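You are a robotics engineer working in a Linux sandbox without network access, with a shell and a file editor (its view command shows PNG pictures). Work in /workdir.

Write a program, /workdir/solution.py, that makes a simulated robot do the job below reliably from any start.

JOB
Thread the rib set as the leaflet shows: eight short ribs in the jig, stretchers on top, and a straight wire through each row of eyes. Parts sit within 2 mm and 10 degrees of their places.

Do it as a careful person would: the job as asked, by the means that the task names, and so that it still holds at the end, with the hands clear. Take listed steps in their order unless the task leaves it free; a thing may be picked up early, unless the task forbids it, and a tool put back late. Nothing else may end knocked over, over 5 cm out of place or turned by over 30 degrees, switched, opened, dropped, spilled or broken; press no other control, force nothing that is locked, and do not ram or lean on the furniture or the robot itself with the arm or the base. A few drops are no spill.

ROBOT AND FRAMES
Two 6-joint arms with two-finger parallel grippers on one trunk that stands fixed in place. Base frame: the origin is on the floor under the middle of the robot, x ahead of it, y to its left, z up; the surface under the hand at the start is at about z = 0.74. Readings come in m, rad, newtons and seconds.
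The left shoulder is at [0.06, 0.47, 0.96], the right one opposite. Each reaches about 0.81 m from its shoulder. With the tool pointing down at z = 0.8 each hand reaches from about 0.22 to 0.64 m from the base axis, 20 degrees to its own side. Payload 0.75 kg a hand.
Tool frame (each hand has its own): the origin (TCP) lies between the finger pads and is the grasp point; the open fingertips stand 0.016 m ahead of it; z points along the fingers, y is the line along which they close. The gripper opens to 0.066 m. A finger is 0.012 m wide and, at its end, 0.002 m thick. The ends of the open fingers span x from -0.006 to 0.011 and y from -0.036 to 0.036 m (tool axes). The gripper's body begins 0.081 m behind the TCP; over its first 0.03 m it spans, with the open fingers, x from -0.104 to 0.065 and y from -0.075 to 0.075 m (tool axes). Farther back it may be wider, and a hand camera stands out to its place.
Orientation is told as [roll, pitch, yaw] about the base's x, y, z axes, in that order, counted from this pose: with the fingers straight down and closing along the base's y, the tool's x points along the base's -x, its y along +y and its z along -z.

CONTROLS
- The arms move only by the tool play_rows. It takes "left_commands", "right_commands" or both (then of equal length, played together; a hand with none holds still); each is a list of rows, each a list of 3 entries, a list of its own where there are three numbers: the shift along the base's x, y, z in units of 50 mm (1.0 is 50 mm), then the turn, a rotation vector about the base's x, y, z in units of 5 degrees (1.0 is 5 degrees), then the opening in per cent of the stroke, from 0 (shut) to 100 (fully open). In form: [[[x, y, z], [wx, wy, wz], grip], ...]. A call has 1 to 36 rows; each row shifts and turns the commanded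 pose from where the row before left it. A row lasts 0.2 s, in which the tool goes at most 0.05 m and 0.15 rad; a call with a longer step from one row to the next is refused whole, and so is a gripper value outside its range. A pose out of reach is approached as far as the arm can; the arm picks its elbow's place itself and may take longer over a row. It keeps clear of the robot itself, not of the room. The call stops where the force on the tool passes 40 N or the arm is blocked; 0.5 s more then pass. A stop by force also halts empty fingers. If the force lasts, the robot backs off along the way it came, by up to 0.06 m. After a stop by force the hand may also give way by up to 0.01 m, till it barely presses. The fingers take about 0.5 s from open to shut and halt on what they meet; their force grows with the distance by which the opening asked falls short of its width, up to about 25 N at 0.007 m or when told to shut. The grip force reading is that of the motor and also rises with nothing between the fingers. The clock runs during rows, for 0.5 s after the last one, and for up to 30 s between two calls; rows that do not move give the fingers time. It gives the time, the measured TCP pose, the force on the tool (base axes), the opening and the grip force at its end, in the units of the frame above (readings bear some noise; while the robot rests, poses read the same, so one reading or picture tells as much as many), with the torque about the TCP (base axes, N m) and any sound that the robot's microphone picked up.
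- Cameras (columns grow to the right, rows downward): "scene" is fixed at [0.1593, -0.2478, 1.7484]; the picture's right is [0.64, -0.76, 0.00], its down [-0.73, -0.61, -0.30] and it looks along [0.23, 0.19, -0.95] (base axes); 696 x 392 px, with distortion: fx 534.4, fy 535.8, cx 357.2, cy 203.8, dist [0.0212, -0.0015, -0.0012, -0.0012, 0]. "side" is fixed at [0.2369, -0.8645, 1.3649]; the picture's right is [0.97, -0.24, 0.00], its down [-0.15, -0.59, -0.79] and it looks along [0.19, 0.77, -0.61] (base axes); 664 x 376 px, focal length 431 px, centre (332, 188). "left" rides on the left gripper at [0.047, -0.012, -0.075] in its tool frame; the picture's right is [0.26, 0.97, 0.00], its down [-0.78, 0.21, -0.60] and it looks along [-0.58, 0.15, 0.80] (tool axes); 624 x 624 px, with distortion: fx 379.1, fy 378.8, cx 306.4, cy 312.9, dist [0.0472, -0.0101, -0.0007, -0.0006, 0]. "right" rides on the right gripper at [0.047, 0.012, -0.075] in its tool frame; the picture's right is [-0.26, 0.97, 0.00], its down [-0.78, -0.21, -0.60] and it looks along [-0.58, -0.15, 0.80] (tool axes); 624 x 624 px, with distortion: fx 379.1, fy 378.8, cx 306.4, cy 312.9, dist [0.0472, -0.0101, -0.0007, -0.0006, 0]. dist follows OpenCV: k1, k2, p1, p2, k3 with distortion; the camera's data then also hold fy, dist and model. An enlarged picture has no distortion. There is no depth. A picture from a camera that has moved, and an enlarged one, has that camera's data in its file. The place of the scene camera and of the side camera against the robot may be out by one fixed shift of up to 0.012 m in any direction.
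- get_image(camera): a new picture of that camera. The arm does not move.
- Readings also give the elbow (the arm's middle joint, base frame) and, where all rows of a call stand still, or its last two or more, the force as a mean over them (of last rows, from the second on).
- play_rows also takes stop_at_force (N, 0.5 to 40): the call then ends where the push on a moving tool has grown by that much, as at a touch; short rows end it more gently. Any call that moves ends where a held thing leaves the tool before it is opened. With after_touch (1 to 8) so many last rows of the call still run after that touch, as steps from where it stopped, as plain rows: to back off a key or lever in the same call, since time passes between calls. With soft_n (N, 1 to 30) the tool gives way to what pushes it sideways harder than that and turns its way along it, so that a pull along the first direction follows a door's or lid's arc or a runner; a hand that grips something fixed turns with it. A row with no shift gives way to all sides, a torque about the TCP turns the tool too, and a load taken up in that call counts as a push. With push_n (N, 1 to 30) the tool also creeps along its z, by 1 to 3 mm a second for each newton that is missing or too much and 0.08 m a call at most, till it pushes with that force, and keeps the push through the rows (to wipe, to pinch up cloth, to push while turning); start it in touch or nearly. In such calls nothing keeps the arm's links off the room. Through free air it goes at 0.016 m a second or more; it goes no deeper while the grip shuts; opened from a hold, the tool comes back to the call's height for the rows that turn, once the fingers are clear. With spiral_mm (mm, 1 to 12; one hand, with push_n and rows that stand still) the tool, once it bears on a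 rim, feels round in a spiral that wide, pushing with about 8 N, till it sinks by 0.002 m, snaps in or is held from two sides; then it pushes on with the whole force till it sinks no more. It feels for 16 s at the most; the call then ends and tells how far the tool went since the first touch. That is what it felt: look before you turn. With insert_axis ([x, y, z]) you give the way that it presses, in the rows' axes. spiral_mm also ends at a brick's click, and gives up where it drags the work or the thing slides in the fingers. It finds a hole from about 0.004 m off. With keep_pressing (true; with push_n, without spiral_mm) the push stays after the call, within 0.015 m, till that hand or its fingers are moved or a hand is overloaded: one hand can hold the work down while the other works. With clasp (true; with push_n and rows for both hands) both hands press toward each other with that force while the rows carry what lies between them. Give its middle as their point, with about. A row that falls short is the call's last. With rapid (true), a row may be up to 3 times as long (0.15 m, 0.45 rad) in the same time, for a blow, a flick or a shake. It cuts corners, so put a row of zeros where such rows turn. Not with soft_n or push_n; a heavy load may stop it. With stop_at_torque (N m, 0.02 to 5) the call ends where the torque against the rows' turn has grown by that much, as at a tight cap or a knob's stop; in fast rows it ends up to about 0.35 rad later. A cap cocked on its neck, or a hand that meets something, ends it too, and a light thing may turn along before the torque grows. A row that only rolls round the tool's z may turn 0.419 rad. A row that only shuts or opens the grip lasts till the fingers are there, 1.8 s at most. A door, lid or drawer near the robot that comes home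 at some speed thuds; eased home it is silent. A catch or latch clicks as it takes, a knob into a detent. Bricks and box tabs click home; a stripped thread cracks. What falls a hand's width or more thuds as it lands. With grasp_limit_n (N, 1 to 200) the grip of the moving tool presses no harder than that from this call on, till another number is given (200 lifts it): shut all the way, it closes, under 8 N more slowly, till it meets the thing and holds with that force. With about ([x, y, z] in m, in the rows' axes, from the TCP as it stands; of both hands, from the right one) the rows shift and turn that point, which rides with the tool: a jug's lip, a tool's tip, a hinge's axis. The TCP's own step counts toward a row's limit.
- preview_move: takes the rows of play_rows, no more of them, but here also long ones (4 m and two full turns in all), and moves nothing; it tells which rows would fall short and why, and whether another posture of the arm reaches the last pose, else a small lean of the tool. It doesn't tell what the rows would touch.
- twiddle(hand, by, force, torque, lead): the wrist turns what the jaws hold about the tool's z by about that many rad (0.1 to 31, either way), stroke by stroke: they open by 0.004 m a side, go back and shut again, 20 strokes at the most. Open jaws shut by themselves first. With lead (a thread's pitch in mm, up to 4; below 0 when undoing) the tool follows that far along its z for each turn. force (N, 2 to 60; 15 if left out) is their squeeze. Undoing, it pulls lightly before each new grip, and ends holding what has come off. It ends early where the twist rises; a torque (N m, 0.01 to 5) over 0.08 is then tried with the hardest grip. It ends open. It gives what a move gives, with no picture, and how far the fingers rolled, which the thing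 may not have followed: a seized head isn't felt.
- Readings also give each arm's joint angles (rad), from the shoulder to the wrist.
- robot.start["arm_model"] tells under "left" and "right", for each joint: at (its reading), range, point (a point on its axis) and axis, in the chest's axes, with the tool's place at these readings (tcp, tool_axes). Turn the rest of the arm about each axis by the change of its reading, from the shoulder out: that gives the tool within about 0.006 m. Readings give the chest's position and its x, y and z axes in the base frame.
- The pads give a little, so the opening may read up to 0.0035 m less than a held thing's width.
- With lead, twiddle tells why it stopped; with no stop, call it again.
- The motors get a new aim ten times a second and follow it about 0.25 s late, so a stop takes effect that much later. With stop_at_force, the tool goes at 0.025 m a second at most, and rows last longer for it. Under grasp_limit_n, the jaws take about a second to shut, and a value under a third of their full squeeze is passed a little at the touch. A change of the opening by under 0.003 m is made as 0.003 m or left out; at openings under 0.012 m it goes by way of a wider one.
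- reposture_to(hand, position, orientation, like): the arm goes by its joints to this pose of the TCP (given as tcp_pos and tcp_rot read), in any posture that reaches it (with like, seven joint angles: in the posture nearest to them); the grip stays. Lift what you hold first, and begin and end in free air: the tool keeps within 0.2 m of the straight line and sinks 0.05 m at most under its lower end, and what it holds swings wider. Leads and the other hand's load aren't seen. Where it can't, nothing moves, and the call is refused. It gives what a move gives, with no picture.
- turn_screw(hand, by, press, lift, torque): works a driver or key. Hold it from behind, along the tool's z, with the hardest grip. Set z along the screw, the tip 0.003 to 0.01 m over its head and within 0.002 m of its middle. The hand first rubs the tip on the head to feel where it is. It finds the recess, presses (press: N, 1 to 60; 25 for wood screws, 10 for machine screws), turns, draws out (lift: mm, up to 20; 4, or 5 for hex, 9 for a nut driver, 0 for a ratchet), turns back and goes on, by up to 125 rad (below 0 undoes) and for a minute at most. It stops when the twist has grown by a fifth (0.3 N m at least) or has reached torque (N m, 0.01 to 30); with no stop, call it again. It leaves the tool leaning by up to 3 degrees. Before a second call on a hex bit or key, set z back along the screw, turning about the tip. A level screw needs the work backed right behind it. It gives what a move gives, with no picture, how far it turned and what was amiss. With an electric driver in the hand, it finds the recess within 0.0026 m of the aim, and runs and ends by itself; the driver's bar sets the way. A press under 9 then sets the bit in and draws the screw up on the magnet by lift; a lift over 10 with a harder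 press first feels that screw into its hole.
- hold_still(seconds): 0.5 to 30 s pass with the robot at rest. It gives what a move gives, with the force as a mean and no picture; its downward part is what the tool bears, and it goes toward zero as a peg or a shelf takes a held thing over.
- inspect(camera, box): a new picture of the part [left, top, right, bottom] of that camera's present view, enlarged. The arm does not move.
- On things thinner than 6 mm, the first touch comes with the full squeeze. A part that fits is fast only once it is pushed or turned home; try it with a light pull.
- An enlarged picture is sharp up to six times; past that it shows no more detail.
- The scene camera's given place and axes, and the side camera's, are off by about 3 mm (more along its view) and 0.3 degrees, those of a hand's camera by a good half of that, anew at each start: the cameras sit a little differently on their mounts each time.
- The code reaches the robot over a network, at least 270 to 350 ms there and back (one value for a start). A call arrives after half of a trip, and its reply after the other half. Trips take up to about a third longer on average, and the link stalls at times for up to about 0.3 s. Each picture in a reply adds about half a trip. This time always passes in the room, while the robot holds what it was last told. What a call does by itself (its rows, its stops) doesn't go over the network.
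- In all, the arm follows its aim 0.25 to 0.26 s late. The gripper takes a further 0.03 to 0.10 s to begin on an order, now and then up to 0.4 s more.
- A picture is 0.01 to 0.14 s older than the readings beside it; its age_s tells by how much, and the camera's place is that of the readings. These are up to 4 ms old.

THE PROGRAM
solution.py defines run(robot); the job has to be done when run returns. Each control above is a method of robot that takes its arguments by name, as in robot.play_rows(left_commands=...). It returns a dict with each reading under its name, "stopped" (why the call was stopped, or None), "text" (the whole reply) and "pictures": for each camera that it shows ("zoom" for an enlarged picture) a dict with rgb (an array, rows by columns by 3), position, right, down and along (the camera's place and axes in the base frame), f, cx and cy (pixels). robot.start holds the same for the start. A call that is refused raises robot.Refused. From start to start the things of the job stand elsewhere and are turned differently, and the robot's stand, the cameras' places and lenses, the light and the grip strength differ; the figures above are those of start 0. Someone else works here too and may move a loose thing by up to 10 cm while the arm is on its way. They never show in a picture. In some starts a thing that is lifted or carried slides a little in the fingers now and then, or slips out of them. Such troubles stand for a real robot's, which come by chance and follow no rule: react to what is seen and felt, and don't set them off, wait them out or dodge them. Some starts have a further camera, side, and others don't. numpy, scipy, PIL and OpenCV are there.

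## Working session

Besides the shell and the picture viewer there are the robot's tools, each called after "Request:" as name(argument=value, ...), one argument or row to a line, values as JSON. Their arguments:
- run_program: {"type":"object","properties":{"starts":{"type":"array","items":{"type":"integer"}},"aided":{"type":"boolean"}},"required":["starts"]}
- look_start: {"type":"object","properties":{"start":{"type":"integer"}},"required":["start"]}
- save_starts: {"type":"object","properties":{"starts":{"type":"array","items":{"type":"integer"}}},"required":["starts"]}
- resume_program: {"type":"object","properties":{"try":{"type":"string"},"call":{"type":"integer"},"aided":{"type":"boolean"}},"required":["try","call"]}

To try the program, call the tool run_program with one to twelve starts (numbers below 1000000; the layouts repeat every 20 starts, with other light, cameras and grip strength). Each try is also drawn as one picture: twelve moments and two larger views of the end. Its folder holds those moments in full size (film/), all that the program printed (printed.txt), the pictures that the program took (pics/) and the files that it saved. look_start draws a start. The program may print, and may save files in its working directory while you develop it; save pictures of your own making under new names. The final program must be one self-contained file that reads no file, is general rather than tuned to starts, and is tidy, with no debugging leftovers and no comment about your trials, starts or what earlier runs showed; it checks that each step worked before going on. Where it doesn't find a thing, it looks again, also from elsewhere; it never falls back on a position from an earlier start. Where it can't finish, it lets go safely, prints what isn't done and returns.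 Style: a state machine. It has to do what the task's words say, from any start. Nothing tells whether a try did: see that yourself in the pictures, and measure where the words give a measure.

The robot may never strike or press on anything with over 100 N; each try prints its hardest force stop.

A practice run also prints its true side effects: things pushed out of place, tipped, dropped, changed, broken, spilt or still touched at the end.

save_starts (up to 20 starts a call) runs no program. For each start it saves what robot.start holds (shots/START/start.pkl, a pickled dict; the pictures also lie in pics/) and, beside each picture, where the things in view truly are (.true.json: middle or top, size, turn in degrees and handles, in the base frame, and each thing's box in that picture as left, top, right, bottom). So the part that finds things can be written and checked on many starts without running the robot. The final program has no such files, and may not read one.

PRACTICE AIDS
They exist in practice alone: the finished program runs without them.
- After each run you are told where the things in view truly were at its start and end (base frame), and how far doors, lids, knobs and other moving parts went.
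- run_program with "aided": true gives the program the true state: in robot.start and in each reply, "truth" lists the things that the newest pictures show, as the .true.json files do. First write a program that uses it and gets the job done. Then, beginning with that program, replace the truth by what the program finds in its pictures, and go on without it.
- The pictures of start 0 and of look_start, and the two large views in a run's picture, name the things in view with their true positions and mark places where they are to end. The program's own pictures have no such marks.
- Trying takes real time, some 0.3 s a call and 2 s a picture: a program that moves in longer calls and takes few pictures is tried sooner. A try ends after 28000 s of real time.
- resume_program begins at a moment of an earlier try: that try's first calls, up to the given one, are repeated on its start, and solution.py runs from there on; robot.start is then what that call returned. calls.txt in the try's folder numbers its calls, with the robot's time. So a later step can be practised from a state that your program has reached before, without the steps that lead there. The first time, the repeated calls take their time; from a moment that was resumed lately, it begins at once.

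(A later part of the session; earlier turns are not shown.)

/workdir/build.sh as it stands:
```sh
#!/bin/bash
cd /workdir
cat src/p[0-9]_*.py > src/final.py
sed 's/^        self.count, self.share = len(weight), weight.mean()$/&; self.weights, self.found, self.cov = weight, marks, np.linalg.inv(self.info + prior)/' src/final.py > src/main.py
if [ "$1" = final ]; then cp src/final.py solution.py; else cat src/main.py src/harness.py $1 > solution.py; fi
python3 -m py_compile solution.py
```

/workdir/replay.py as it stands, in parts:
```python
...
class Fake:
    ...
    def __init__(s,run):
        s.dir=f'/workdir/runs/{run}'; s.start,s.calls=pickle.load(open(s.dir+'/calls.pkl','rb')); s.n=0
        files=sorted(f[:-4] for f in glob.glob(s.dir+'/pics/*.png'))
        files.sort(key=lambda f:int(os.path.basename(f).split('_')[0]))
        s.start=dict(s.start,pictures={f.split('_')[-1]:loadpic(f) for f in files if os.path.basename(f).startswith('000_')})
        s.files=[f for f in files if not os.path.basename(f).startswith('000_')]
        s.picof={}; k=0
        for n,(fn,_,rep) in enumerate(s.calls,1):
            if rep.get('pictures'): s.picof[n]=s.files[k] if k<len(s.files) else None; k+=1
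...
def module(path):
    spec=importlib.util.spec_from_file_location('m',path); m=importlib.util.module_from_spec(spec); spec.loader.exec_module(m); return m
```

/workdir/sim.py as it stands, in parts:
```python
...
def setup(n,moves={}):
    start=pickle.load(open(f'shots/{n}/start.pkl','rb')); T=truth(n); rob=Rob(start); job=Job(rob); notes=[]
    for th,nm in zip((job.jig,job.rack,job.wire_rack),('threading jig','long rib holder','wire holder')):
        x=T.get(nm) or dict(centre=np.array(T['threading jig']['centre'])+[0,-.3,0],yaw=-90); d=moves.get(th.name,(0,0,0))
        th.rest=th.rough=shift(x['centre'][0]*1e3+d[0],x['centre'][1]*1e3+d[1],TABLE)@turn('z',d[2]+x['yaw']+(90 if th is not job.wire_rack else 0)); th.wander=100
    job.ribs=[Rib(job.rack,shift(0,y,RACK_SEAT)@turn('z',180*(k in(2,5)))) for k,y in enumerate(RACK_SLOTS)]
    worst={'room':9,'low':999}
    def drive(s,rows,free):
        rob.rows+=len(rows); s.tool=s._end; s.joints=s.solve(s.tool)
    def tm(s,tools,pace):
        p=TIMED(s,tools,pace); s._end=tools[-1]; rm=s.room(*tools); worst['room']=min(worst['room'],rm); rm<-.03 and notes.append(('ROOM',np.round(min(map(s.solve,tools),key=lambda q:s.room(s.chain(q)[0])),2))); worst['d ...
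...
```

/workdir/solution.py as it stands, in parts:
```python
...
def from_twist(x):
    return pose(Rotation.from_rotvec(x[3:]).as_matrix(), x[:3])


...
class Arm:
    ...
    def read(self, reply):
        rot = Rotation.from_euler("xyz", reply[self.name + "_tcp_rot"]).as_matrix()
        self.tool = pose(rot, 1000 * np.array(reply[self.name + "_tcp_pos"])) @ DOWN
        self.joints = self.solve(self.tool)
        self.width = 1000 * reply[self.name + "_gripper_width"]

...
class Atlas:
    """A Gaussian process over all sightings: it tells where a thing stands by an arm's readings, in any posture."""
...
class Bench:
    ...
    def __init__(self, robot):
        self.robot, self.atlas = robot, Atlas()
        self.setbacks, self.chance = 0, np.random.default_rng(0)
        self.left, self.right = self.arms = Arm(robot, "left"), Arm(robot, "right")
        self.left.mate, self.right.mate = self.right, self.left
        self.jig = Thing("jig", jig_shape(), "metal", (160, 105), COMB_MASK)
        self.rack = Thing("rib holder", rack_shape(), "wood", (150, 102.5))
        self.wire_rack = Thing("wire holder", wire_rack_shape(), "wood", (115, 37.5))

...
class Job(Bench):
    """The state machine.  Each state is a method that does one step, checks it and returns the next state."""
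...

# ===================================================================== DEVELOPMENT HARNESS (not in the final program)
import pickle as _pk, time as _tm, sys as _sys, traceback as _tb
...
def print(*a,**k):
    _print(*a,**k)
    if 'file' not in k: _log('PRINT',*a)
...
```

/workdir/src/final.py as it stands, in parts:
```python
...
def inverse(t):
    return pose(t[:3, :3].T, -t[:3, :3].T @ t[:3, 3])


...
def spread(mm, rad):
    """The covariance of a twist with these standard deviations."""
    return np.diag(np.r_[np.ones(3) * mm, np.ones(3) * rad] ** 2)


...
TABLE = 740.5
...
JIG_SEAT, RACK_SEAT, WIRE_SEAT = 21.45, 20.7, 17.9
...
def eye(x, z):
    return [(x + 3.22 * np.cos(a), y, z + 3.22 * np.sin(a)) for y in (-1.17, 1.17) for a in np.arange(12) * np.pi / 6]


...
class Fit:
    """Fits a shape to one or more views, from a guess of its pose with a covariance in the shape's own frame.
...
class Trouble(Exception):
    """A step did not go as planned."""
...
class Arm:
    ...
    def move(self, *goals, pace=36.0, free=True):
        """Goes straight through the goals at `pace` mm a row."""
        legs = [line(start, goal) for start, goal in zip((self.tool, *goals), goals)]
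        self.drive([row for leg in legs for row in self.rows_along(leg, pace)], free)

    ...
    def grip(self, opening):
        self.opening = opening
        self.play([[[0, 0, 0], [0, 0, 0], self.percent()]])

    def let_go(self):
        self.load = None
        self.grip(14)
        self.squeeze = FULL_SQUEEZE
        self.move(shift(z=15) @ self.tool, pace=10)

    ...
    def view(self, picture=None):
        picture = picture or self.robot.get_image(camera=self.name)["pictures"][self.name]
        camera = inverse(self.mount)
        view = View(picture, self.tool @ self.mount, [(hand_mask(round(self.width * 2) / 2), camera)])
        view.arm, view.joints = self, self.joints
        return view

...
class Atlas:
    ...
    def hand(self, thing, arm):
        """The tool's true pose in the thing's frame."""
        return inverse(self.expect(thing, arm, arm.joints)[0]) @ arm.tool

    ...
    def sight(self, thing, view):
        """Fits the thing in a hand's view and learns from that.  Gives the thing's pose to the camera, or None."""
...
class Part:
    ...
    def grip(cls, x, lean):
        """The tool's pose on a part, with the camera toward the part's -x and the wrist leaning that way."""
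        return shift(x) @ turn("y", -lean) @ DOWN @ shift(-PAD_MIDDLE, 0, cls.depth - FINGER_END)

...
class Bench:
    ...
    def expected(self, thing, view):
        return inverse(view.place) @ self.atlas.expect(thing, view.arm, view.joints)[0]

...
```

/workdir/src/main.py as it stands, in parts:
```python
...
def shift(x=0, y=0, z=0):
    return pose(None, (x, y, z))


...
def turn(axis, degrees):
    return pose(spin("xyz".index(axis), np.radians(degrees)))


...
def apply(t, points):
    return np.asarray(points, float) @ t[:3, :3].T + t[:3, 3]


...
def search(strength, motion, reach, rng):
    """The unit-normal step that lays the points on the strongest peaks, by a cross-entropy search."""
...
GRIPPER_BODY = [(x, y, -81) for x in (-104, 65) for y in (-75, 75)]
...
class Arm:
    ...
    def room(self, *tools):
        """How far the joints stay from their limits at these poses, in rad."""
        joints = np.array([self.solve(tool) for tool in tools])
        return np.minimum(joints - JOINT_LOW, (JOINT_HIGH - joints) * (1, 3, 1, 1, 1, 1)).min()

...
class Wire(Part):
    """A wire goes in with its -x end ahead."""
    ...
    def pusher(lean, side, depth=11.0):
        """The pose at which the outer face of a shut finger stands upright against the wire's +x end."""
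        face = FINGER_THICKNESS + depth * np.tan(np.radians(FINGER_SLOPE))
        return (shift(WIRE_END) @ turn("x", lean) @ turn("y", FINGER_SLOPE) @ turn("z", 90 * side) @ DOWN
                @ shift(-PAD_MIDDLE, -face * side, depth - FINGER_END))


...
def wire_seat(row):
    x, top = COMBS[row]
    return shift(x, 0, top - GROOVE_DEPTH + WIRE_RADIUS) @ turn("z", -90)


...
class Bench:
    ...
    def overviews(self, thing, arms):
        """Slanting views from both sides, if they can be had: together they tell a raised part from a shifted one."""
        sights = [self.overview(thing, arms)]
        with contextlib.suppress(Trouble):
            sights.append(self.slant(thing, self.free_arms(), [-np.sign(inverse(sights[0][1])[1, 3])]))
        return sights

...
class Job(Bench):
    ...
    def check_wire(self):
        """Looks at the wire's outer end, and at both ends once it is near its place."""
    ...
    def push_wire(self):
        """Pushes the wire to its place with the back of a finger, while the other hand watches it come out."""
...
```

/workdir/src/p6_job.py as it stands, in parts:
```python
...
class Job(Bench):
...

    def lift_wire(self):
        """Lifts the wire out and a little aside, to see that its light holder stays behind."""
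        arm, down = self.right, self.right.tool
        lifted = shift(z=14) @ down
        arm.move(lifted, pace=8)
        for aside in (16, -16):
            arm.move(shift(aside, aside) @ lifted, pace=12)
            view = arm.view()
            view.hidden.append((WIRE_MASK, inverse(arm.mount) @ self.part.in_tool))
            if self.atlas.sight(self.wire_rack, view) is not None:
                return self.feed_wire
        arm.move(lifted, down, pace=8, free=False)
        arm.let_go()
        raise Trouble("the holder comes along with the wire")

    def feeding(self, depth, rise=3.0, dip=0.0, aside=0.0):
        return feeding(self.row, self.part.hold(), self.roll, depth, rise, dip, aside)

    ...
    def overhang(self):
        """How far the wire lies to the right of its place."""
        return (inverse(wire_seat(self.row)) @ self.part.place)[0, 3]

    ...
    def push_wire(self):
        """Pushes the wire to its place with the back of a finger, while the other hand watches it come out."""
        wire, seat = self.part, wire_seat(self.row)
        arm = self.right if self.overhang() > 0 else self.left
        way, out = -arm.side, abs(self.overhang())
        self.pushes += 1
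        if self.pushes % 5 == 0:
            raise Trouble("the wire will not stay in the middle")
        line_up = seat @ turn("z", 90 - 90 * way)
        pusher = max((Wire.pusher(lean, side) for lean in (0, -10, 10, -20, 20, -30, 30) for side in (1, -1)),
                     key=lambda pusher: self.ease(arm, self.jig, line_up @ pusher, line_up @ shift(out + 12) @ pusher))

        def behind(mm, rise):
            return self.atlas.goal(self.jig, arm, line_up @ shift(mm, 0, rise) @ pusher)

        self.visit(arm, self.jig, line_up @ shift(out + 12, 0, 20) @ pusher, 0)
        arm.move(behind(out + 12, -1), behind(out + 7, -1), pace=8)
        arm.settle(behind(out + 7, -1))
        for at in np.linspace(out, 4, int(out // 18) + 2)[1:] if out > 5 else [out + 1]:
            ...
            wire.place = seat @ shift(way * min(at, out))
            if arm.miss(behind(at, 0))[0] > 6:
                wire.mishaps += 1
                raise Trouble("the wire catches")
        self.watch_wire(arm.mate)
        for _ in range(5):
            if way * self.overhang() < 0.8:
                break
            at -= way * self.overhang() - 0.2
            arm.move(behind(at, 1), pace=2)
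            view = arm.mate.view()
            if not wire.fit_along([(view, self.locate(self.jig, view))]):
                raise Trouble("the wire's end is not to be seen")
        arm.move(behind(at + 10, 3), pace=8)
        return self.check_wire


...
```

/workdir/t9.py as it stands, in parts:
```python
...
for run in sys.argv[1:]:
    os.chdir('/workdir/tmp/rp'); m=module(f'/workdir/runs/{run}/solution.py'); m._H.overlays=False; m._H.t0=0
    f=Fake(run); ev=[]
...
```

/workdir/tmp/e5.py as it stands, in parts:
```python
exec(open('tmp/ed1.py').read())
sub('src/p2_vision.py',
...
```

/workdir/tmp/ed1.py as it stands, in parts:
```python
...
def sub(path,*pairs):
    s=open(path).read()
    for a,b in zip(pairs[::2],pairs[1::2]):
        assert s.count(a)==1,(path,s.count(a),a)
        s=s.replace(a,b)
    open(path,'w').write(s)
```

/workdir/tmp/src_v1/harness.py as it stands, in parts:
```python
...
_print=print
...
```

```bash
cd /workdir && cat > tmp/conv.py <<'E'
import sys; sys.path.insert(0,'/workdir')
from replay import *
np.set_printoptions(precision=1,suppress=True,linewidth=200)
for run in sys.argv[1:]:
    src=open(f'runs/{run}/solution.py').read(); src=src[:src.index('# =====================================================================')]
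    open(f'tmp/_m{run}.py','w').write(src); M=module(f'tmp/_m{run}.py'); os.remove(f'tmp/_m{run}.py')
    rob=Fake(run); T={}
    for r in [rob.start]+[c[2] for c in rob.calls]:
        for x in r.get('truth') or []: T.setdefault(x['name'],x)
    names={'jig':'threading jig','rib holder':'long rib holder','wire holder':'wire holder'}; out={}
    A=M.Atlas.add
    def add(s,thing,arm,joints,place,cov):
        A(s,thing,arm,joints,place,cov); g=s.sightings[-1]
        L=np.hstack([g.TABLE_HEIGHT+(o.thing is thing and o.stay==g.stay)*(g.SEAT+g.SLIDE*min(g.wander,o.wander)) for o in s.sightings])
        p=thing.rest@M.from_twist(L@M.cho_solve(s.factor,s.values)); c=np.array(T[names[thing.name]]['centre'])[:2]*1e3
        o=out.setdefault(thing.name,[thing.rest[:2,3]-c]); o.append(p[:2,3]-c)
    M.Atlas.add=add
    try: M.Job(rob).run()
    except End: pass
    for k,o in out.items(): print(run,k,'rough',o[0],'then',*[o[i] for i in (1,2,4,8) if i<len(o)],'last',o[-1],len(o),flush=True)
E
(timeout 560 python3 tmp/conv.py 016_start49 016_start54 016_start60 > tmp/c1.txt 2>&1 &) ; timeout 560 python3 tmp/conv.py 016_start55 016_start63 016_start68 > tmp/c2.txt 2>&1; sleep 5; cat tmp/c1.txt tmp/c2.txt | cut -c1-200
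```

```text
diverged at 264 get_image play_rows
016_start49 jig rough [ 8. -1.] then [-3.6 -2.4] [-5.1  1.5] [-4.9  1.2] [-1.4  3.4] last [1.8 4.8] 51
016_start49 rib holder rough [12. -1.] then [-6.5 -0.8] [-6.2  0.6] [-6.6  0.9] [-6.5  5.5] last [-5.1  8.4] 19
016_start49 wire holder rough [ 7. -7.] then [5.7 3.7] [6.6 4.1] [6.8 4.4] last [6.8 4.4] 5
Setback: the wire catches.
Setback: the wire binds.
Setback: the wire binds.
diverged at 275 get_image play_rows
016_start54 jig rough [-8.  7.] then [ 2.3 -1.5] [ 4.8 -3.9] [ 4.8 -0.3] [ 5.9 -0.3] last [6.8 0.4] 51
016_start54 rib holder rough [-4. 11.] then [ 7.6 -2.3] [ 7.3 -2.2] [ 6.4 -1.4] [ 6.1 -1.2] last [5.1 0.3] 19
016_start54 wire holder rough [-11.   6.] then [ 6.8 -0.8] [8.4 0.2] [ 8.2 -0.2] last [ 8.2 -0.2] 5
016_start60 jig rough [-4.  3.] then [ 2.5 -2.2] [-0.2 -1.5] [-0.6 -1.3] [ 0.4 -2.2] last [ 2.4 -1.3] 82
016_start60 rib holder rough [-4. 11.] then [ 0.8 -1.5] [ 1.  -1.7] [ 1.2 -2. ] [ 3.1 -2.3] last [ 3.6 -1.5] 19
016_start60 wire holder rough [-2.  2.] then [-0.1 -2.1] [ 0.9 -1.4] [ 0.9 -1.6] [ 1.4 -1.5] last [ 1.4 -1.5] 9
Setback: the rib is not seated.
Setback: the wire catches.
Setback: the wire binds.
diverged at 302 get_image play_rows
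016_start55 jig rough [6. 7.] then [ 7.7 -1.4] [-1.3 -5.8] [ 0.6 -3. ] [-0.1 -2.8] last [-0.9 -3. ] 61
016_start55 rib holder rough [6. 7.] then [-2.8 -4.3] [ 0.4 -2.6] [ 1.1 -2.4] [ 1.6 -3. ] last [ 0.4 -2.6] 21
016_start55 wire holder rough [6. 5.] then [-1.9 -2.7] [-1.9 -2.8] [-1.7 -2.6] last [-4.7 -2.5] 6
016_start63 jig rough [-4.  5.] then [-7.7  2.1] [-0.4 -2.2] [-2.  -1.4] [-1.1 -1.6] last [-1.3 -2.4] 62
016_start63 rib holder rough [-4.  1.] then [ 0.9 -3.4] [ 1.8 -2.4] [ 0.2 -2.9] [ 0.5 -2.2] last [ 0.7 -1.1] 19
016_start63 wire holder rough [-1.  8.] then [-3.8 -1.3] [-3.7 -2. ] [-3.3 -2.1] [-4.4 -1.7] last [-4.4 -1.7] 9
016_start68 jig rough [ 7. -6.] then [ 8.8 -3.6] [ 4.1 -6.9] [ 3.3 -5.5] [ 3.2 -5.6] last [ 4.  -6.3] 62
016_start68 rib holder rough [ 2. -3.] then [ 6.7 -7.5] [ 7.7 -5.6] [ 7.3 -5.4] [ 6.7 -5. ] last [ 6.  -1.1] 19
016_start68 wire holder rough [ 7. -6.] then [-1.9 -7.4] [-0.4 -6.3] [-0.9 -7.1] [-2.2 -7.4] last [-2.2 -7.4] 9
```

```bash
cd /workdir && cat > tmp/simpush.py <<'E'
import sys; sys.path.insert(0,'/workdir')
from sim import *
for n in (0,6,4,11,1,10,3,5,2,8):
  for d in ((0,0,0),(8,-8,0),(-8,8,0)):
    job,rob,notes,worst=setup(n,{'jig':d}); out=[]
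    job.overviews(job.jig,job.arms); notes.clear()
    for row in (0,1):
        job.row=row; job.pushes=0; job.part=Wire(job.jig,wire_seat(row)@shift(-2)); worst['room']=9
        try: job.push_wire(); job.check_wire()
        except Trouble as e: out.append(str(e))
        out.append('row%d room %.2f'%(row,worst['room']))
    print(n,job.jig.rest[:2,3],*out,*[x for x in notes if isinstance(x,str) and x[0]=='l'],flush=True)
E
timeout 550 python3 tmp/simpush.py 2>&1 | cut -c1-200
```

```text
0 [ 410. -115.] row0 room 0.29 row1 room 0.32 lj1:0.33/1.00 lj3:0.29/1.00 lj1:0.40/1.00 lj0:0.40/1.00
0 [ 418. -123.] row0 room 0.14 row1 room 0.29 lj0:0.40/1.00 lj3:0.33/1.00 lj1:0.29/1.00
0 [ 402. -107.] row0 room 0.25 row1 room 0.26 lj0:0.40/1.00 lj5:0.25/1.00 lj1:0.26/1.00
6 [ 460. -115.] row0 room -0.02 row1 room 0.33 lj0:0.30/1.00 lj5:0.29/1.00 lj0:0.39/1.00 lj0:0.40/1.00
6 [ 468. -123.] row0 room -0.19 row1 room 0.27 lj1:0.25/1.00 lj5:0.15/1.00 lj0:0.39/1.00 lj0:0.40/1.00
6 [ 452. -107.] row0 room 0.18 row1 room 0.29 lj0:0.40/1.00 lj5:0.35/1.00 lj0:0.29/1.00 lj0:0.36/1.00
4 [410. -65.] row0 room 0.27 row1 room 0.29 lj0:0.36/1.00 lj1:0.27/1.00 lj1:0.40/1.00 lj0:0.29/1.00
4 [418. -73.] row0 room 0.27 row1 room 0.45 lj1:0.40/1.00 lj0:0.27/1.00 lj0:0.40/1.00
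4 [402. -57.] row0 room 0.39 row1 room 0.30 lj0:0.40/1.00 lj1:0.39/1.00 lj0:0.30/1.00
11 [460. -65.] row0 room 0.19 row1 room 0.32 lj1:0.25/1.00 lj3:0.39/1.00 lj0:0.39/1.00 lj0:0.40/1.00
11 [468. -73.] row0 room 0.26 row1 room 0.26 lj0:0.40/1.00 lj3:0.31/1.00 lj0:0.39/1.00
11 [452. -57.] row0 room 0.35 row1 room 0.29 lj1:0.37/1.00 lj3:0.35/1.00 lj0:0.39/1.00 lj0:0.40/1.00
1 [410. -15.] row0 room 0.30 row1 room 0.33 lj0:0.40/1.00 lj0:0.30/1.00 lj0:0.33/1.00
1 [418. -23.] row0 room 0.40 row1 room 0.28 lj0:0.40/1.00 lj1:0.40/1.00 lj0:0.28/1.00
1 [402.  -7.] row0 room 0.41 row1 room 0.37 lj0:0.40/1.00 lj0:0.37/1.00
10 [460. -15.] row0 room 0.24 row1 room 0.28 lj0:0.28/1.00 lj0:0.26/1.00 lj0:0.39/1.00 lj0:0.40/1.00
10 [468. -23.] row0 room 0.38 row1 room 0.30 lj1:0.40/1.00 lj3:0.38/1.00 lj0:0.39/1.00 lj0:0.40/1.00
10 [452.  -7.] row0 room 0.38 row1 room 0.34 lj0:0.40/1.00 lj0:0.38/1.00 lj1:0.40/1.00
3 [410.  35.] row0 room 0.28 row1 room 0.39 lj0:0.28/1.00 lj0:0.40/1.00
3 [418.  27.] row0 room 0.38 row1 room 0.26 lj0:0.40/1.00
3 [402.  43.] row0 room 0.26 row1 room 0.37 lj0:0.26/1.00 lj0:0.40/1.00
5 [460.  35.] row0 room 0.36 row1 room 0.36 lj0:0.40/1.00
5 [468.  27.] row0 room 0.38 row1 room 0.29 lj0:0.40/1.00 lj0:0.32/1.00
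5 [452.  43.] row0 room 0.33 row1 room 0.34 lj0:0.40/1.00 lj1:0.33/1.00
2 [510.  35.] row0 room 0.28 row1 room 0.28 lj1:0.33/1.00 lj3:0.40/1.00 lj0:0.39/1.00 lj0:0.40/1.00
2 [518.  27.] row0 room 0.10 row1 room 0.25 lj0:0.28/1.00 lj3:0.33/1.00 lj0:0.39/1.00 lj0:0.40/1.00
2 [502.  43.] row0 room 0.36 row1 room 0.30 lj1:0.40/1.00 lj3:0.40/1.00 lj1:0.34/1.00 lj0:0.40/1.00
8 [479.  38.] row0 room 0.26 row1 room 0.26 lj0:0.31/1.00 lj5:0.40/1.00 lj0:0.39/1.00 lj0:0.40/1.00
8 [487.  30.] row0 room 0.24 row1 room 0.35 lj1:0.27/1.00 lj5:0.34/1.00 lj0:0.38/1.00 lj0:0.40/1.00
8 [471.  46.] row0 room 0.20 row1 room 0.30 lj1:0.29/1.00 lj3:0.35/1.00 lj0:0.34/1.00 lj0:0.40/1.00
```

```bash
cd /workdir && cat > tmp/simpush2.py <<'E'
import sys; sys.path.insert(0,'/workdir')
from sim import *
for n,d in ((6,(0,0,0)),(6,(8,-8,0)),(2,(8,-8,0))):
    job,rob,notes,worst=setup(n,{'jig':d}); seat=wire_seat(0); line_up=seat@turn('z',180); arm=job.left
    for side in (1,-1):
        print(n,d,side,*['%d:%.2f/%.0f'%(lean,arm.room(*[job.jig.rest@line_up@shift(o)@Wire.pusher(lean,side) for o in (0,14)]),apply(line_up@Wire.pusher(lean,side),GRIPPER_BODY)[:,2].min()) for lean in range(-50,51,10)])
E
python3 tmp/simpush2.py; grep -h "WATCH\|STATE push\|STATE check_wire" runs/016_start6[0135]/log.txt | cut -c1-110 | head -50
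```

```text
6 (0, 0, 0) 1 -50:-0.01/-32 -40:0.08/-13 -30:0.01/7 -20:-0.69/28 -10:-0.88/48 0:-1.13/67 10:-1.43/56 20:-1.75/43 30:-2.10/30 40:-2.45/17 50:-2.80/4
6 (0, 0, 0) -1 -50:-0.01/4 -40:0.11/17 -30:-0.06/30 -20:-0.73/43 -10:-0.93/56 0:-1.19/67 10:-1.49/48 20:-1.82/28 30:-2.17/7 40:-2.53/-13 50:-2.88/-32
6 (8, -8, 0) 1 -50:0.00/-32 -40:0.02/-13 -30:-0.25/7 -20:-0.80/28 -10:-1.00/48 0:-1.25/67 10:-1.55/56 20:-1.88/43 30:-2.23/30 40:-2.58/17 50:-2.94/4
6 (8, -8, 0) -1 -50:0.01/4 -40:-0.01/17 -30:-0.37/30 -20:-0.84/43 -10:-1.05/56 0:-1.31/67 10:-1.62/48 20:-1.95/28 30:-2.30/7 40:-2.66/-13 50:-3.01/-32
2 (8, -8, 0) 1 -50:-0.11/-32 -40:-0.05/-13 -30:-0.19/7 -20:-0.07/28 -10:-0.66/48 0:-0.94/67 10:-1.26/56 20:-1.62/43 30:-1.99/30 40:-2.37/17 50:-2.74/4
2 (8, -8, 0) -1 -50:-0.13/4 -40:0.01/17 -30:0.28/30 -20:0.08/43 -10:-0.72/56 0:-1.01/67 10:-1.34/48 20:-1.70/28 30:-2.07/7 40:-2.45/-13 50:-2.82/-32
 256  692.0 STATE check_wire slot 7 [('r', -65, 35)] real 724
 260  703.0   WATCH r None [-20.65   0.12   0.67 199.35  -0.17   0.09]
 260  703.0 STATE push_wire slot 7 [('r', -65, 35)] real 736
 271  734.1   WATCH l None [-103.98    0.09    0.3   116.02    0.06    0.62]
 274  739.3 STATE check_wire slot 7 [('r', -65, 35)] real 785
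 279  750.3   WATCH l None [-110.18    0.08    0.48  109.82   -0.03    1.01]
 284  765.2   WATCH r None [-109.95    0.09    1.12  110.05   -0.02    0.08]
 317  859.4 STATE check_wire slot 7 [('r', -65, 35)] real 905
 321  868.2   WATCH r None [-20.15   0.04   0.56 199.85   0.23  -0.05]
 321  868.2 STATE push_wire slot 7 [('r', -65, 35)] real 914
 332  894.7   WATCH l None [-103.6    -0.12    0.42  116.4     0.15   -0.57]
 335  899.9 STATE check_wire slot 7 [('r', -65, 35)] real 967
 340  912.6   WATCH l None [-111.54    0.32    0.28  108.44   -0.33    2.82]
 345  925.8   WATCH r None [-111.58    0.32    0.34  108.42   -0.19    0.39]
 345  925.8 STATE push_wire slot 7 [('r', -65, 35)] real 988
 353  950.2   WATCH r None [-111.34    0.5     0.37  108.65   -0.26    0.21]
 360  959.2 STATE check_wire slot 7 [('r', -65, 35)] real 1017
 366  977.3   WATCH l None [-110.39    0.16    0.45  109.6     0.04   -0.65]
 371  990.7   WATCH r None [-110.17    0.17    0.35  109.83   -0.09    0.4 ]
 217  593.4 STATE check_wire slot 7 [('r', -65, 25)] real 582
 221  610.0   WATCH r None [-20.9    0.13   0.19 199.1   -0.6    0.16]
 221  610.0 STATE push_wire slot 7 [('r', -65, 25)] real 594
 232  639.6   WATCH l None [-105.97   -0.15   -0.03  114.03   -0.09    0.28]
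 237  646.6 STATE check_wire slot 7 [('r', -65, 25)] real 650
 242  660.4   WATCH l None [-111.02   -0.14   -0.13  108.98    0.11    0.03]
 247  674.9   WATCH r None [-110.42    0.13   -0.13  109.58    0.06    0.  ]
 279  757.1 STATE check_wire slot 7 [('r', -65, 25)] real 767
 283  765.9   WATCH r None [-20.9   -0.08   0.57 199.1    0.41  -0.19]
 283  765.9 STATE push_wire slot 7 [('r', -65, 25)] real 775
 294  792.2   WATCH l None [-104.47   -0.36    0.35  115.53   -0.03   -0.53]
 299  799.5 STATE check_wire slot 7 [('r', -65, 25)] real 822
 304  811.7   WATCH l None [-110.52   -0.16    0.27  109.48    0.32    0.08]
 309  825.2   WATCH r None [-110.29    0.25    1.38  109.71    0.41    0.26]
 222  578.7 STATE check_wire slot 7 [('l', -66, 5)] real 585
 226  593.0   WATCH r None [-22.02  -0.22   0.32 197.97   0.62   0.62]
 226  593.0 STATE push_wire slot 7 [('l', -66, 5)] real 596
 238  622.6   WATCH l None [-105.6     0.04   -0.07  114.4    -0.03    0.18]
 241  627.1 STATE check_wire slot 7 [('l', -66, 5)] real 634
 246  638.7   WATCH l None [-110.8    -0.06   -0.01  109.2     0.1    -0.31]
 251  652.8   WATCH r None [-110.45    0.44    0.42  109.55    0.24    0.24]
 283  732.4 STATE check_wire slot 7 [('l', -66, 5)] real 764
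 287  740.9   WATCH r None [-20.4   -0.38   0.66 199.6    0.77  -0.22]
 287  740.9 STATE push_wire slot 7 [('l', -66, 5)] real 773
 298  766.0   WATCH l None [-105.85   -0.21    0.42  114.15   -0.08    0.13]
 303  772.4 STATE check_wire slot 7 [('l', -66, 5)] real 821
 308  785.7   WATCH l None [-111.27   -0.23    0.43  108.72   -0.87    2.8 ]
 313  798.6   WATCH r None [-110.92   -0.27    0.35  109.08    0.2     0.24]
 237  623.8 STATE check_wire slot 7 [('r', -65, 25)] real 621
 242  645.8   WATCH r None [-20.27   0.06   0.24 199.73   0.     0.39]
 242  645.8 STATE push_wire slot 7 [('r', -65, 25)] real 643
```

```bash
cd /workdir && cat > tmp/over.py <<'E'
import re,glob,sys,numpy as np
res=[]
for f in sorted(sum([glob.glob(f'runs/{r}_start*/log.txt') for r in sys.argv[1:]],[])):
    L=open(f).read().split('\n'); st=None; rec=None
    for l in L:
        m=re.search(r'STATE (\w+)',l)
        if m:
            st=m.group(1)
            if rec and st not in('check_wire',) :
                res.append((f[5:-8],rec)); rec=None
            if st=='push_wire': rec={'along':[],'check':[],'w':False}
        elif rec is not None:
            m=re.search(r'WATCH (\w) None \[\s*(\S+)',l)
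            if m:
                if st=='push_wire': rec['w']=m.group(1); rec['along']=[float(m.group(2))+110]
                else: rec['check'].append(float(m.group(2))+110)
            m=re.search(r'ALONG True \[\s*(\S+)\s+(\S+)',l)
            if m and st=='push_wire' and rec['w']: rec['along'].append(-float(m.group(2)))
fin=[]
for n,r in res:
    if r['w'] and len(r['check'])==2:
        print(n,r['w'],np.round(r['along'],1),np.round(r['check'],1))
        if r['w']=='l': fin.append(np.mean(r['check']))
fin=np.array(fin); print(len(fin),fin.mean(),fin.std(),(fin<-1.2).sum(),(fin>1.2).sum())
E
python3 tmp/over.py 015 016
```

```text
015_start48 l [ 4.5 -0.1] [-0.   0.5]
015_start48 l [3.8 0.9 0.3] [0.3 1.1]
015_start48 l [5.7 0.8] [0.3 0.8]
015_start49 l [ 4.2  1.  -0. ] [-0.4  0.1]
015_start49 l [ 4.  -0.1] [-0.4 -0.1]
015_start50 l [4.4 1.6 0.4] [0.6 1. ]
015_start51 l [ 4.7  1.  -0.3] [-0.4  0.3]
015_start51 l [5.3 0.2] [0.3 0.4]
015_start52 l [4.4 1.3 0.4] [0.3 1. ]
015_start52 l [4.8 0.7] [0.3 0.5]
015_start52 l [4.7 0.3] [0.1 0.3]
015_start53 l [4.4 1.  0.2] [0.1 0.6]
015_start53 l [ 3.8  1.4 -0.7] [-0.4 -0. ]
015_start53 l [5.4 0.3] [0.2 0.5]
015_start62 l [ 5.7  1.  -0.3] [-0.7 -0.2]
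015_start62 l [ 5.   1.7 -0.4] [-0.4 -0. ]
015_start62 l [5.3 1.2 0.6] [0.1 0.5]
015_start64 l [ 4.4  1.  -0. ] [0.2 0.7]
015_start64 l [5.5 0.2] [-0.3  0.2]
015_start66 l [ 3.4  1.6 -0.8] [-1.  -3.3]
015_start66 r [-0.3] [-1.  -0.2]
015_start66 l [ 4.   1.7 -0.2] [-0.   0.2]
016_start49 l [ 4.9 -0.4] [-0.8 -0.3]
016_start49 l [4.4 0.3] [-0.   0.5]
016_start49 l [5.4 0. ] [0.1 0.3]
016_start54 l [5.  0.9 0.3] [-0.5  0.2]
016_start54 l [6.  0.4] [0.6 0. ]
016_start55 l [4.4 0. ] [-0.3  0.3]
016_start55 l [ 5.4  1.  -0.3] [-0.5 -0. ]
016_start55 l [ 5.4  1.3 -0.8] [-1.  -0.5]
016_start58 l [ 4.7  1.3 -0.3] [-1.  -0.2]
016_start58 l [4.  0.9 0.6] [0.5 0.8]
016_start58 l [ 4.8  1.2 -0.7] [-0.8 -0.4]
016_start60 l [ 6.  -0.1] [-0.2  0. ]
016_start60 l [ 6.4 -1.2] [-1.5 -1.6]
016_start60 r [-1.3 -1.2 -1.4 -0.3] [-0.4 -0.2]
016_start61 l [ 4.   2.7 -0.4] [-1.  -0.4]
016_start61 l [ 5.5  1.2 -0.7] [-0.5 -0.3]
016_start63 l [ 4.4 -0.7] [-0.8 -0.5]
016_start63 l [ 4.2  1.3 -0.8] [-1.3 -0.9]
016_start65 l [5.  0.7] [0.1 0.9]
016_start65 l [ 4.8  0.9 -0.2] [-0.4  0.1]
016_start67 l [ 3.8  1.7 -0.4] [-0.9 -0.4]
016_start67 l [ 4.4  1.6 -0. ] [-0.4  0.3]
016_start68 l [4.8 0.7] [0.1 0.5]
016_start68 l [ 5.   0.9 -0.4] [-0.6 -0.2]
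016_start69 l [ 4.4  3.  -0.3] [-1.  -1.5]
016_start69 r [-1.2 -1.1 -0.2] [0.3 0.1]
016_start69 l [4.7 0. ] [-0.  0.]
016_start70 l [4.4 0.8] [-0.   0.8]
016_start70 l [ 5.   0.9 -0.2] [-0.4 -0.1]
48 -0.11833333333333391 0.5969194646032424 3 0
```

```bash
cd /workdir && ls -t tmp/*.py | head -12; sed -n '/^def run(robot):/,$p' runs/023_start1012/solution.py | tail -45 | cut -c1-220; ls runs | tail -22 | tr '\n' ' '
```

```text
tmp/over.py
tmp/simpush2.py
tmp/simpush.py
tmp/conv.py
tmp/rp.py
tmp/g.py
tmp/exp5.py
tmp/ends.py
tmp/final_v1.py
tmp/exp4.py
tmp/exp3.py
tmp/solution013.py
def run(robot):
    last = [robot.start["time"]]
    def go(gs, lim, d=(0, 0, 0)):
        r = robot.play_rows(right_commands=[[list(d), [0, 0, 0], g] for g in gs], grasp_limit_n=lim)
        out = "%s: w %.1f ff %.1f dt %.1f" % (gs[-1], r["right_gripper_width"] * 1000, r["right_finger_force"], r["time"] - last[0])
        last[0] = r["time"]
        return out
    go([23], 200); go([23] * 3, 200, (0, 0, 0.4))
    for lim in (200, 3, 1):
        for g in (0, 1, 1.5, 2, 2.5, 3, 4, 5, 7):
            a = go([g], lim); b = go([0], lim); c = go([23], lim)
            print("lim", lim, a, "|", b, "|", c)
        a = go(list(np.round(np.linspace(21, 0, 22), 1)), lim); c = go([23], lim)
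        print("ramp", lim, a)
        a = go(list(np.round(np.linspace(21, 2, 20), 1)), lim); c = go([23], lim)
        print("ramp", lim, a)
018_start250088 018_start300675 018_start451236 018_start590817 018_start6540 018_start733358 018_start77154 018_start864202 018_start999979 019_start1012 020_start1012 021_start1012 022_start1012 023_start1012 024_start10 024_start12 024_start13 024_start2 024_start3 024_start4 024_start5 024_start6 
```

```bash
cd /workdir && python3 - <<'E'
exec(open('tmp/ed1.py').read())
sub('src/p6_job.py',
'''            at -= way * self.overhang() - 0.2
''','''            at -= 0.75 * way * self.overhang()
''',
'''        pusher = max((Wire.pusher(lean, side) for lean in (0, -10, 10, -20, 20, -30, 30) for side in (1, -1)),
''','''        pusher = max((Wire.pusher(lean * tilt, side) for lean in (0, 10, 20, 30, 35) for tilt, side in SIGNS),
''')
E
sed -i 's/for lean in (0, 10, 20, 30, 35) for tilt, side in SIGNS),/for lean in (0, 10, 20, 30, 35) for tilt, side in signs),/' src/p6_job.py
python3 - <<'E'
import os; os.chdir('/workdir')
exec(open('tmp/ed1.py').read())
sub('src/p6_job.py',
'''        pusher = max((Wire.pusher(lean * tilt, side) for lean in (0, 10, 20, 30, 35) for tilt, side in signs),
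''','''        pusher = max((Wire.pusher(lean, side) for lean in (0, -10, 10, -20, 20, -30, 30, -35, 35) for side in (1, -1)),
''')
E
cat > tmp/exp6.py <<'E'

def _main(robot):
    j=Job(robot); arm=j.right; r=robot.get_image(camera='right')
    x=[x for x in r['truth'] if x['name']=='wire holder'][0]; _print(x)
    th=j.wire_rack; th.rough=th.rest=shift(x['centre'][0]*1e3,x['centre'][1]*1e3,TABLE)@turn('z',x['yaw']); th.wander=4; th.stay=1
    j.jig.rough=j.jig.rest=shift(410,-115,TABLE)
    arm.opening=0; arm.squeeze=3
    v=arm.view(r['pictures']['right']); f=j.atlas.sight(th,v); _print('first',f is not None)
    w=Wire(th,np.eye(4)); w.in_tool=inverse(Wire.grip(Wire.HOLD,-15)); arm.load=j.part=w
    try: _print(j.lift_wire())
    except Trouble as e: _print('TROUBLE',e)
    robot.get_image(camera='right')
E
./build.sh tmp/exp6.py; awk 'length>120' src/final.py
```

```text
(no output)
```

Request:
resume_program(
  try="018_start1012",
  call=243,
  aided=true,
)

```text
start 1012: the program ran to its end; ended at 657 s after 10 calls; force stops 0; side effects: none; picture: runs/026_start1012/film.png
truly, at the start (base frame, m): threading jig middle [0.41, -0.115, 0.756], turned -90.0 degrees; short black rib middle [0.411, 0.232, 0.764], turned -88.0 degrees; short black rib middle [0.411, 0.208, 0.764], turned -88.0 degrees; short black rib middle [0.419, 0.184, 0.764], turned 92.0 degrees; short black rib middle [0.413, 0.16, 0.764], turned -88.0 degrees; short black rib middle [0.413, 0.136, 0.764], turned -88.0 degrees; short black rib middle [0.421, 0.112, 0.764], turned 92.0 degrees; short black rib middle [0.415, 0.088, 0.764], turned -88.0 degrees; short black rib middle [0.416, 0.064, 0.764], turned -88.0 degrees; straight wire middle [0.455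, -0.405, 0.759], turned -126.0 degrees; straight wire middle [0.426, -0.384, 0.759], turned -126.0 degrees; long rib holder middle [0.417, 0.148, 0.754], turned -88.0 degrees; wire holder middle [0.441, -0.394, 0.75], turned -126.0 degrees; red cloth middle [0.743, 0.295, 0.761], its own corners [[0.692, 0.401, 0.755], [0.747, 0.332, 0.741], [0.676, 0.147, 0.741], [0.78, 0.347, 0.741]], 27% lying open
truly, at the end (base frame, m): threading jig middle [0.41, -0.115, 0.756], turned -90.0 degrees; short black rib middle [0.407, -0.147, 0.765], turned -90.0 degrees; short black rib middle [0.407, -0.103, 0.765], turned -90.0 degrees; short black rib middle [0.407, -0.082, 0.765], turned -90.0 degrees; short black rib middle [0.407, -0.038, 0.765], turned -90.0 degrees; short black rib middle [0.407, -0.06, 0.765], turned -90.0 degrees; short black rib middle [0.407, -0.169, 0.765], turned -90.0 degrees; short black rib middle [0.406, -0.191, 0.765], turned -90.0 degrees; short black rib middle [0.407, -0.126, 0.765], turned -90.0 degrees; straight wire middle [0.455, -0.408, 0.759], turned -125.0 degrees; straight wire middle [0.424, -0.385, 0.758], turned -127.0 degrees; wire holder middle [0.441, -0.396, 0.75], turned -125.0 degrees; rib set leaflet middle [0.74, -0.157, 0.873], turned -82.0 degrees; white tray middle [0.745, -0.565, 0.755], turned -90.0 degrees; long rib holder middle [0.416, 0.147, 0.754], turned -88.0 degrees
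{'name': 'wire holder', 'centre': [0.442, -0.395, 0.75], 'size': [0.23, 0.075, 0.021], 'yaw': -125.0, 'tilt': 0, 'foot_top_z': [0.74, 0.761]}
first False
TROUBLE the holder comes along with the wire
calls 10 time 656.3 real 25
```

```bash
cd /workdir && cut -c1-170 runs/026_start1012/log.txt | grep -v TRUTH | head -40; python3 - <<'E'
import glob,cv2,numpy as np,os
fs=sorted(glob.glob('runs/026_start1012/pics/*right.png'),key=lambda f:int(os.path.basename(f).split('_')[0]))[-4:]
ims=[cv2.imread(f) for f in fs]; print(fs)
os_=sorted(glob.glob('runs/026_start1012/o*.jpg')); ims=[cv2.imread(f) for f in os_]+ims[-1:]
while len(ims)<4: ims.append(ims[0]*0)
cv2.imwrite('tmp/m.png',np.vstack([np.hstack(ims[:2]),np.hstack(ims[2:4])]))
E
```

```text
   1    0.0   fit 11 n 72 share 0.99 weak 0.99 [-1.45 5.12 6.83 |15.3 -16.6 70.4] sd [5.99 0.14 0.69 |18.4 4.1 2.2]
   1    0.0   sight wire holder FAILED
   1    0.0 STATE lift_wire slot None [] real 2
   2  644.8   rows r 5 w 0.3 ff 18.2 F [-0.6, -0.5, -3.2] 
   2  644.8   move r at [ 439. -366.  780.] miss [1.35 2.13 5.49 |-9.9 16.1 2.0] q [ 0.38  0.59  1.74 -0.24  1.05 -0.47]
   3  646.6   rows r 5 w 0.0 ff 17.3 F [-3.4, -2.0, 0.7] 
   3  646.6   move r at [ 456. -352.  783.] miss [2.82 -0.31 2.52 |-9.4 5.3 4.5] q [ 0.39  0.63  1.64 -0.23  1.1  -0.47]
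   4  646.6   fit 11 n 79 share 0.99 weak 0.95 [1.20 8.01 7.12 |17.8 -19.5 58.7] sd [5.95 0.11 0.65 |19.0 4.2 2.1]
   4  646.6   sight wire holder FAILED
   5  649.4   rows r 7 w 0.0 ff 17.2 F [4.0, 2.4, -3.8] 
   5  649.4   move r at [ 426. -380.  786.] miss [0.44 0.20 -0.93 |-1.4 -1.1 -1.9] q [ 0.35  0.52  1.84 -0.26  0.99 -0.48]
   6  649.4   fit 11 n 120 share 0.62 weak 0.00 [2.42 -3.69 -10.76 |-14.5 -19.5 67.5] sd [0.64 0.14 0.64 |16.1 4.8 2.1]
   6  649.4   fit 11 n 91 share 0.88 weak 0.04 [5.17 -3.09 7.06 |1.8 -19.8 67.6] sd [0.27 0.13 0.66 |18.2 4.1 2.1]
   6  649.4   fit 11 n 93 share 0.45 weak 0.00 [5.44 -7.29 -3.84 |-11.7 -30.5 61.4] sd [3.52 4.29 7.51 |20.8 23.4 13.3]
   6  649.4   fit 11 n 83 share 0.61 weak 0.00 [5.67 -3.37 -10.82 |-18.0 -22.9 65.6] sd [1.00 0.58 1.05 |20.5 20.3 11.7]
   6  649.4   sight wire holder FAILED
   7  653.4   rows r 11 w 0.3 ff 17.4 F [-3.6, -1.5, 8.7] 
   7  653.4   move r at [ 441. -366.  774.] miss [2.79 0.11 -2.53 |0.1 6.2 2.5] q [ 0.37  0.6   1.75 -0.25  1.02 -0.46]
   8  654.6   rows r 1 w 14.1 ff 0.0 F [-0.2, -0.7, 1.1] 
   9  656.3   rows r 4 w 14.1 ff 0.1 F [1.7, 0.8, -1.5] 
   9  656.3   move r at [ 445. -364.  788.] miss [-0.68 -1.01 -1.90 |4.8 -3.5 7.9] q [ 0.38  0.57  1.74 -0.25  1.04 -0.46]
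['runs/026_start1012/pics/291_right.png', 'runs/026_start1012/pics/294_right.png', 'runs/026_start1012/pics/296_right.png', 'runs/026_start1012/pics/300_right.png']
```

View /workdir/tmp/m.png

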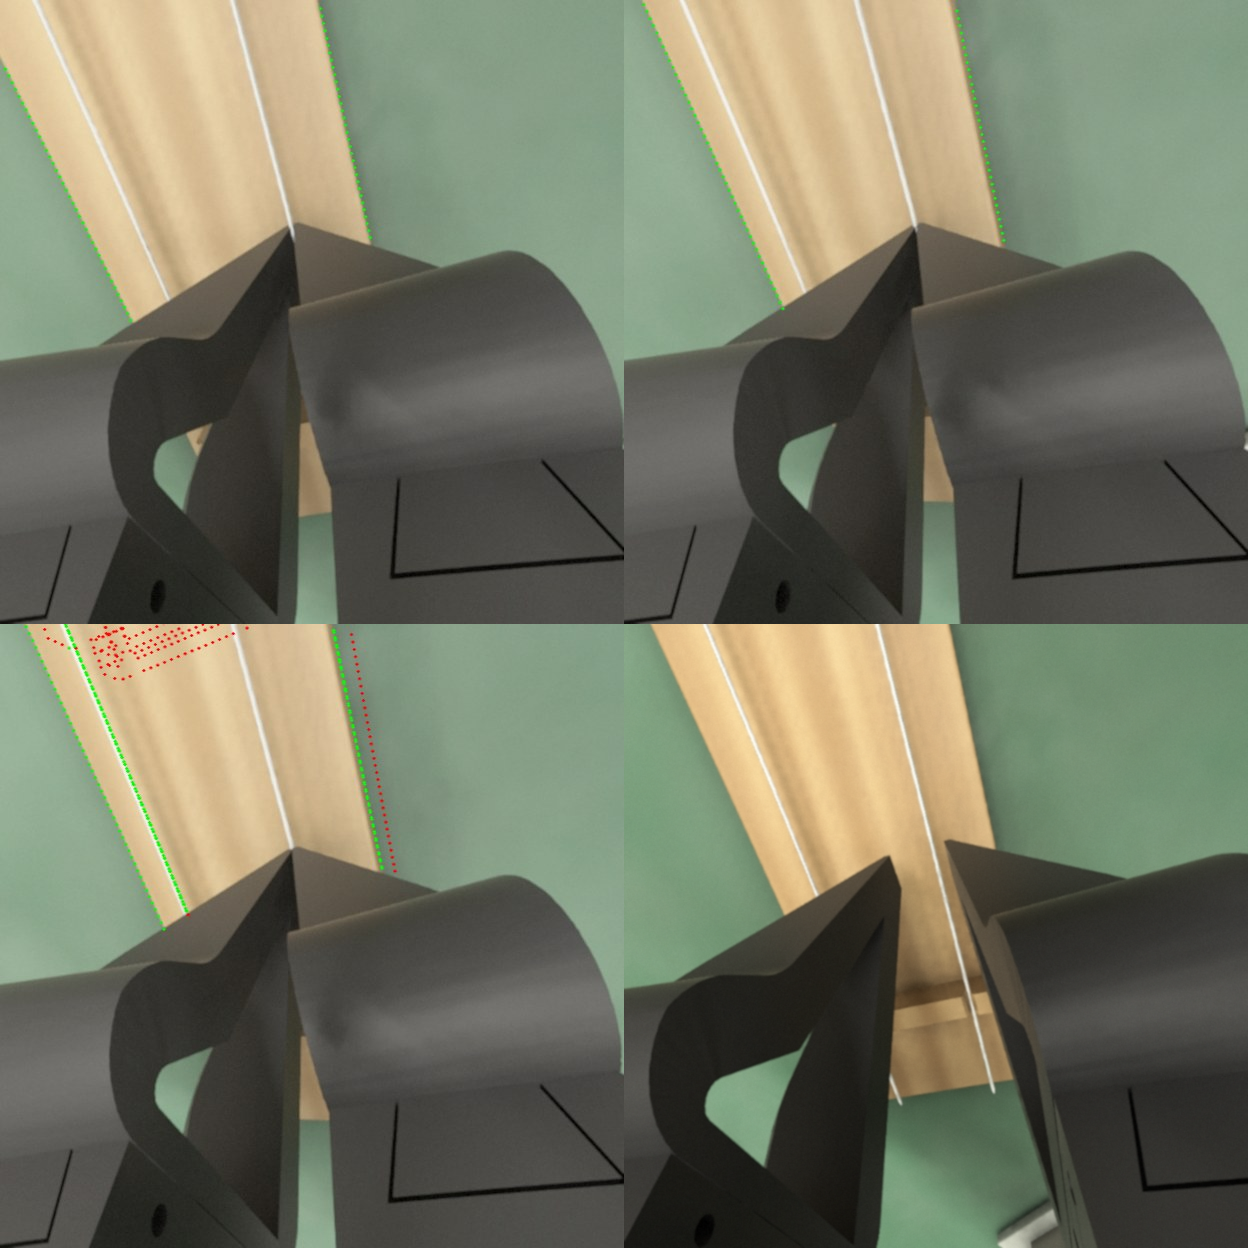

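```bash
cd /workdir && sed -n '/^class Fit/,/^class ColourMap/p' src/p2_vision.py
```

```text
class Fit:
    """Fits a shape to one or more views, from a guess of its pose with a covariance in the shape's own frame.

    `sights` pairs each view with the pose of the guess's frame to its camera.  `share` is the part of the expected
    edges that was found, and `weakest` that part among the edges that fix the worst-supported direction.
    """

    TRUST = 1.5     # in one edge point, per square pixel

    def __init__(self, shape, sights, guess, cov, others=(), kind=Edges, seed=0):
        self.shape, self.sights, self.others, self.kind = shape, sights, others, kind
        self.pose, self.info, self.count, self.share, self.weakest = guess, np.zeros((6, 6)), 0, 0.0, 0.0
        rng, prior = np.random.default_rng(seed), np.linalg.inv(cov)
        for scale in (1, 0.3):
            marks, root = self.marks(), np.linalg.cholesky(cov) * scale
            if not marks:
                return
            motion = self.motion(marks) @ root
            reach = int(min(70, 3.2 * np.percentile(np.linalg.norm(motion, axis=1), 85)))
            if reach > 3:
                strength = np.concatenate([part.strength(reach + 2) for part, _ in marks])
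                self.pose = self.pose @ from_twist(root @ search(strength, motion, reach + 2, rng))
        for reach in (5, 3):
            marks = self.marks()
            if not marks:
                return
            offsets, trust = candidates(np.concatenate([part.strength(reach) for part, _ in marks]), reach)
            for width in np.maximum(np.array([0.6, 0.45, 0.33, 0.25, 0.2]) * reach, 1):
                miss = offsets - self.moved(marks)[:, None]
                weight = trust / (1 + (miss / width) ** 2) ** 2
                miss, weight = miss[np.arange(len(miss)), weight.argmax(1)], weight.max(1)
                motion = self.motion(marks)
                self.info = self.TRUST * motion.T @ (motion * weight[:, None])
                pull = self.TRUST * motion.T @ (weight * miss) - prior @ to_twist(inverse(guess) @ self.pose)
                self.pose = self.pose @ from_twist(np.linalg.solve(self.info + prior, pull))
        self.count, self.share = len(weight), weight.mean()
        self.weakest = eigh(self.info + prior, self.TRUST * motion.T @ motion + prior, eigvals_only=True)[0]

    def marks(self):
        marks = [(self.kind(view, self.shape, frame @ self.pose, [(s, frame @ t) for s, t in self.others]), frame)
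                 for view, frame in self.sights]
        return [(part, frame) for part, frame in marks if len(part) > 3]

    def motion(self, marks):
        return np.concatenate([part.view.motion(apply(frame @ self.pose, part.points), part.normals)
                               @ adjoint(frame @ self.pose) for part, frame in marks])

    def moved(self, marks):
        return np.concatenate([((part.view.project(apply(frame @ self.pose, part.points)) - part.pixels)
                                * part.normals).sum(1) for part, frame in marks])


class ColourMap:
```

```bash
cd /workdir && python3 - <<'E'
s=open('src/p6_job.py').read()
a=s.index('    def lift_wire(self):'); b=s.index('    def feeding(self')
s=s[:a]+'''    def lift_wire(self):
        """Lifts the wire out and over the middle of its holder, to see that this stays behind."""
        arm, rack, down = self.right, self.wire_rack, self.right.tool
        lifted, aside = shift(z=14) @ down, -self.berth[1, 3]
        arm.move(lifted, pace=8)
        arm.move(shift(*aside * rack.rest[:3, 1]) @ lifted, pace=10)
        view = arm.view()
        stayed, followed = (Fit(rack.shape, [(view, self.expected(rack, view))], guess, spread((1, 1.5, 3), 0.01)).share
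                            for guess in (np.eye(4), shift(0, aside, 6)))
        if followed < stayed + 0.2:
            return self.feed_wire
        arm.move(lifted, down, pace=8, free=False)
        arm.let_go()
        raise Trouble("the holder comes along with the wire")

'''+s[b:]
open('src/p6_job.py','w').write(s)
E
cat > tmp/exp6.py <<'E'

def _main(robot):
    j=Job(robot); arm=j.right; r=robot.get_image(camera='right')
    x=[x for x in r['truth'] if x['name']=='wire holder'][0]; _print(x)
    th=j.wire_rack; th.rough=th.rest=shift(x['centre'][0]*1e3,x['centre'][1]*1e3,TABLE)@turn('z',x['yaw']); th.wander=4; th.stay=1
    j.jig.rough=j.jig.rest=shift(410,-115,TABLE)
    arm.opening=0; arm.squeeze=3; Atlas.SURE=100
    v=arm.view(r['pictures']['right']); f=j.atlas.sight(th,v); _print('first',f is not None)
    th.wander=4; j.berth=shift(0,18*np.sign(j.atlas.hand(th,arm)[1,3]),WIRE_SEAT)
    w=Wire(th,np.eye(4)); w.in_tool=inverse(Wire.grip(Wire.HOLD,-15)); arm.load=j.part=w
    try: _print(j.lift_wire())
    except Trouble as e: _print('TROUBLE',e)
    robot.get_image(camera='right')
E
./build.sh tmp/exp6.py; awk 'length>120' src/final.py
```

```text
(no output)
```

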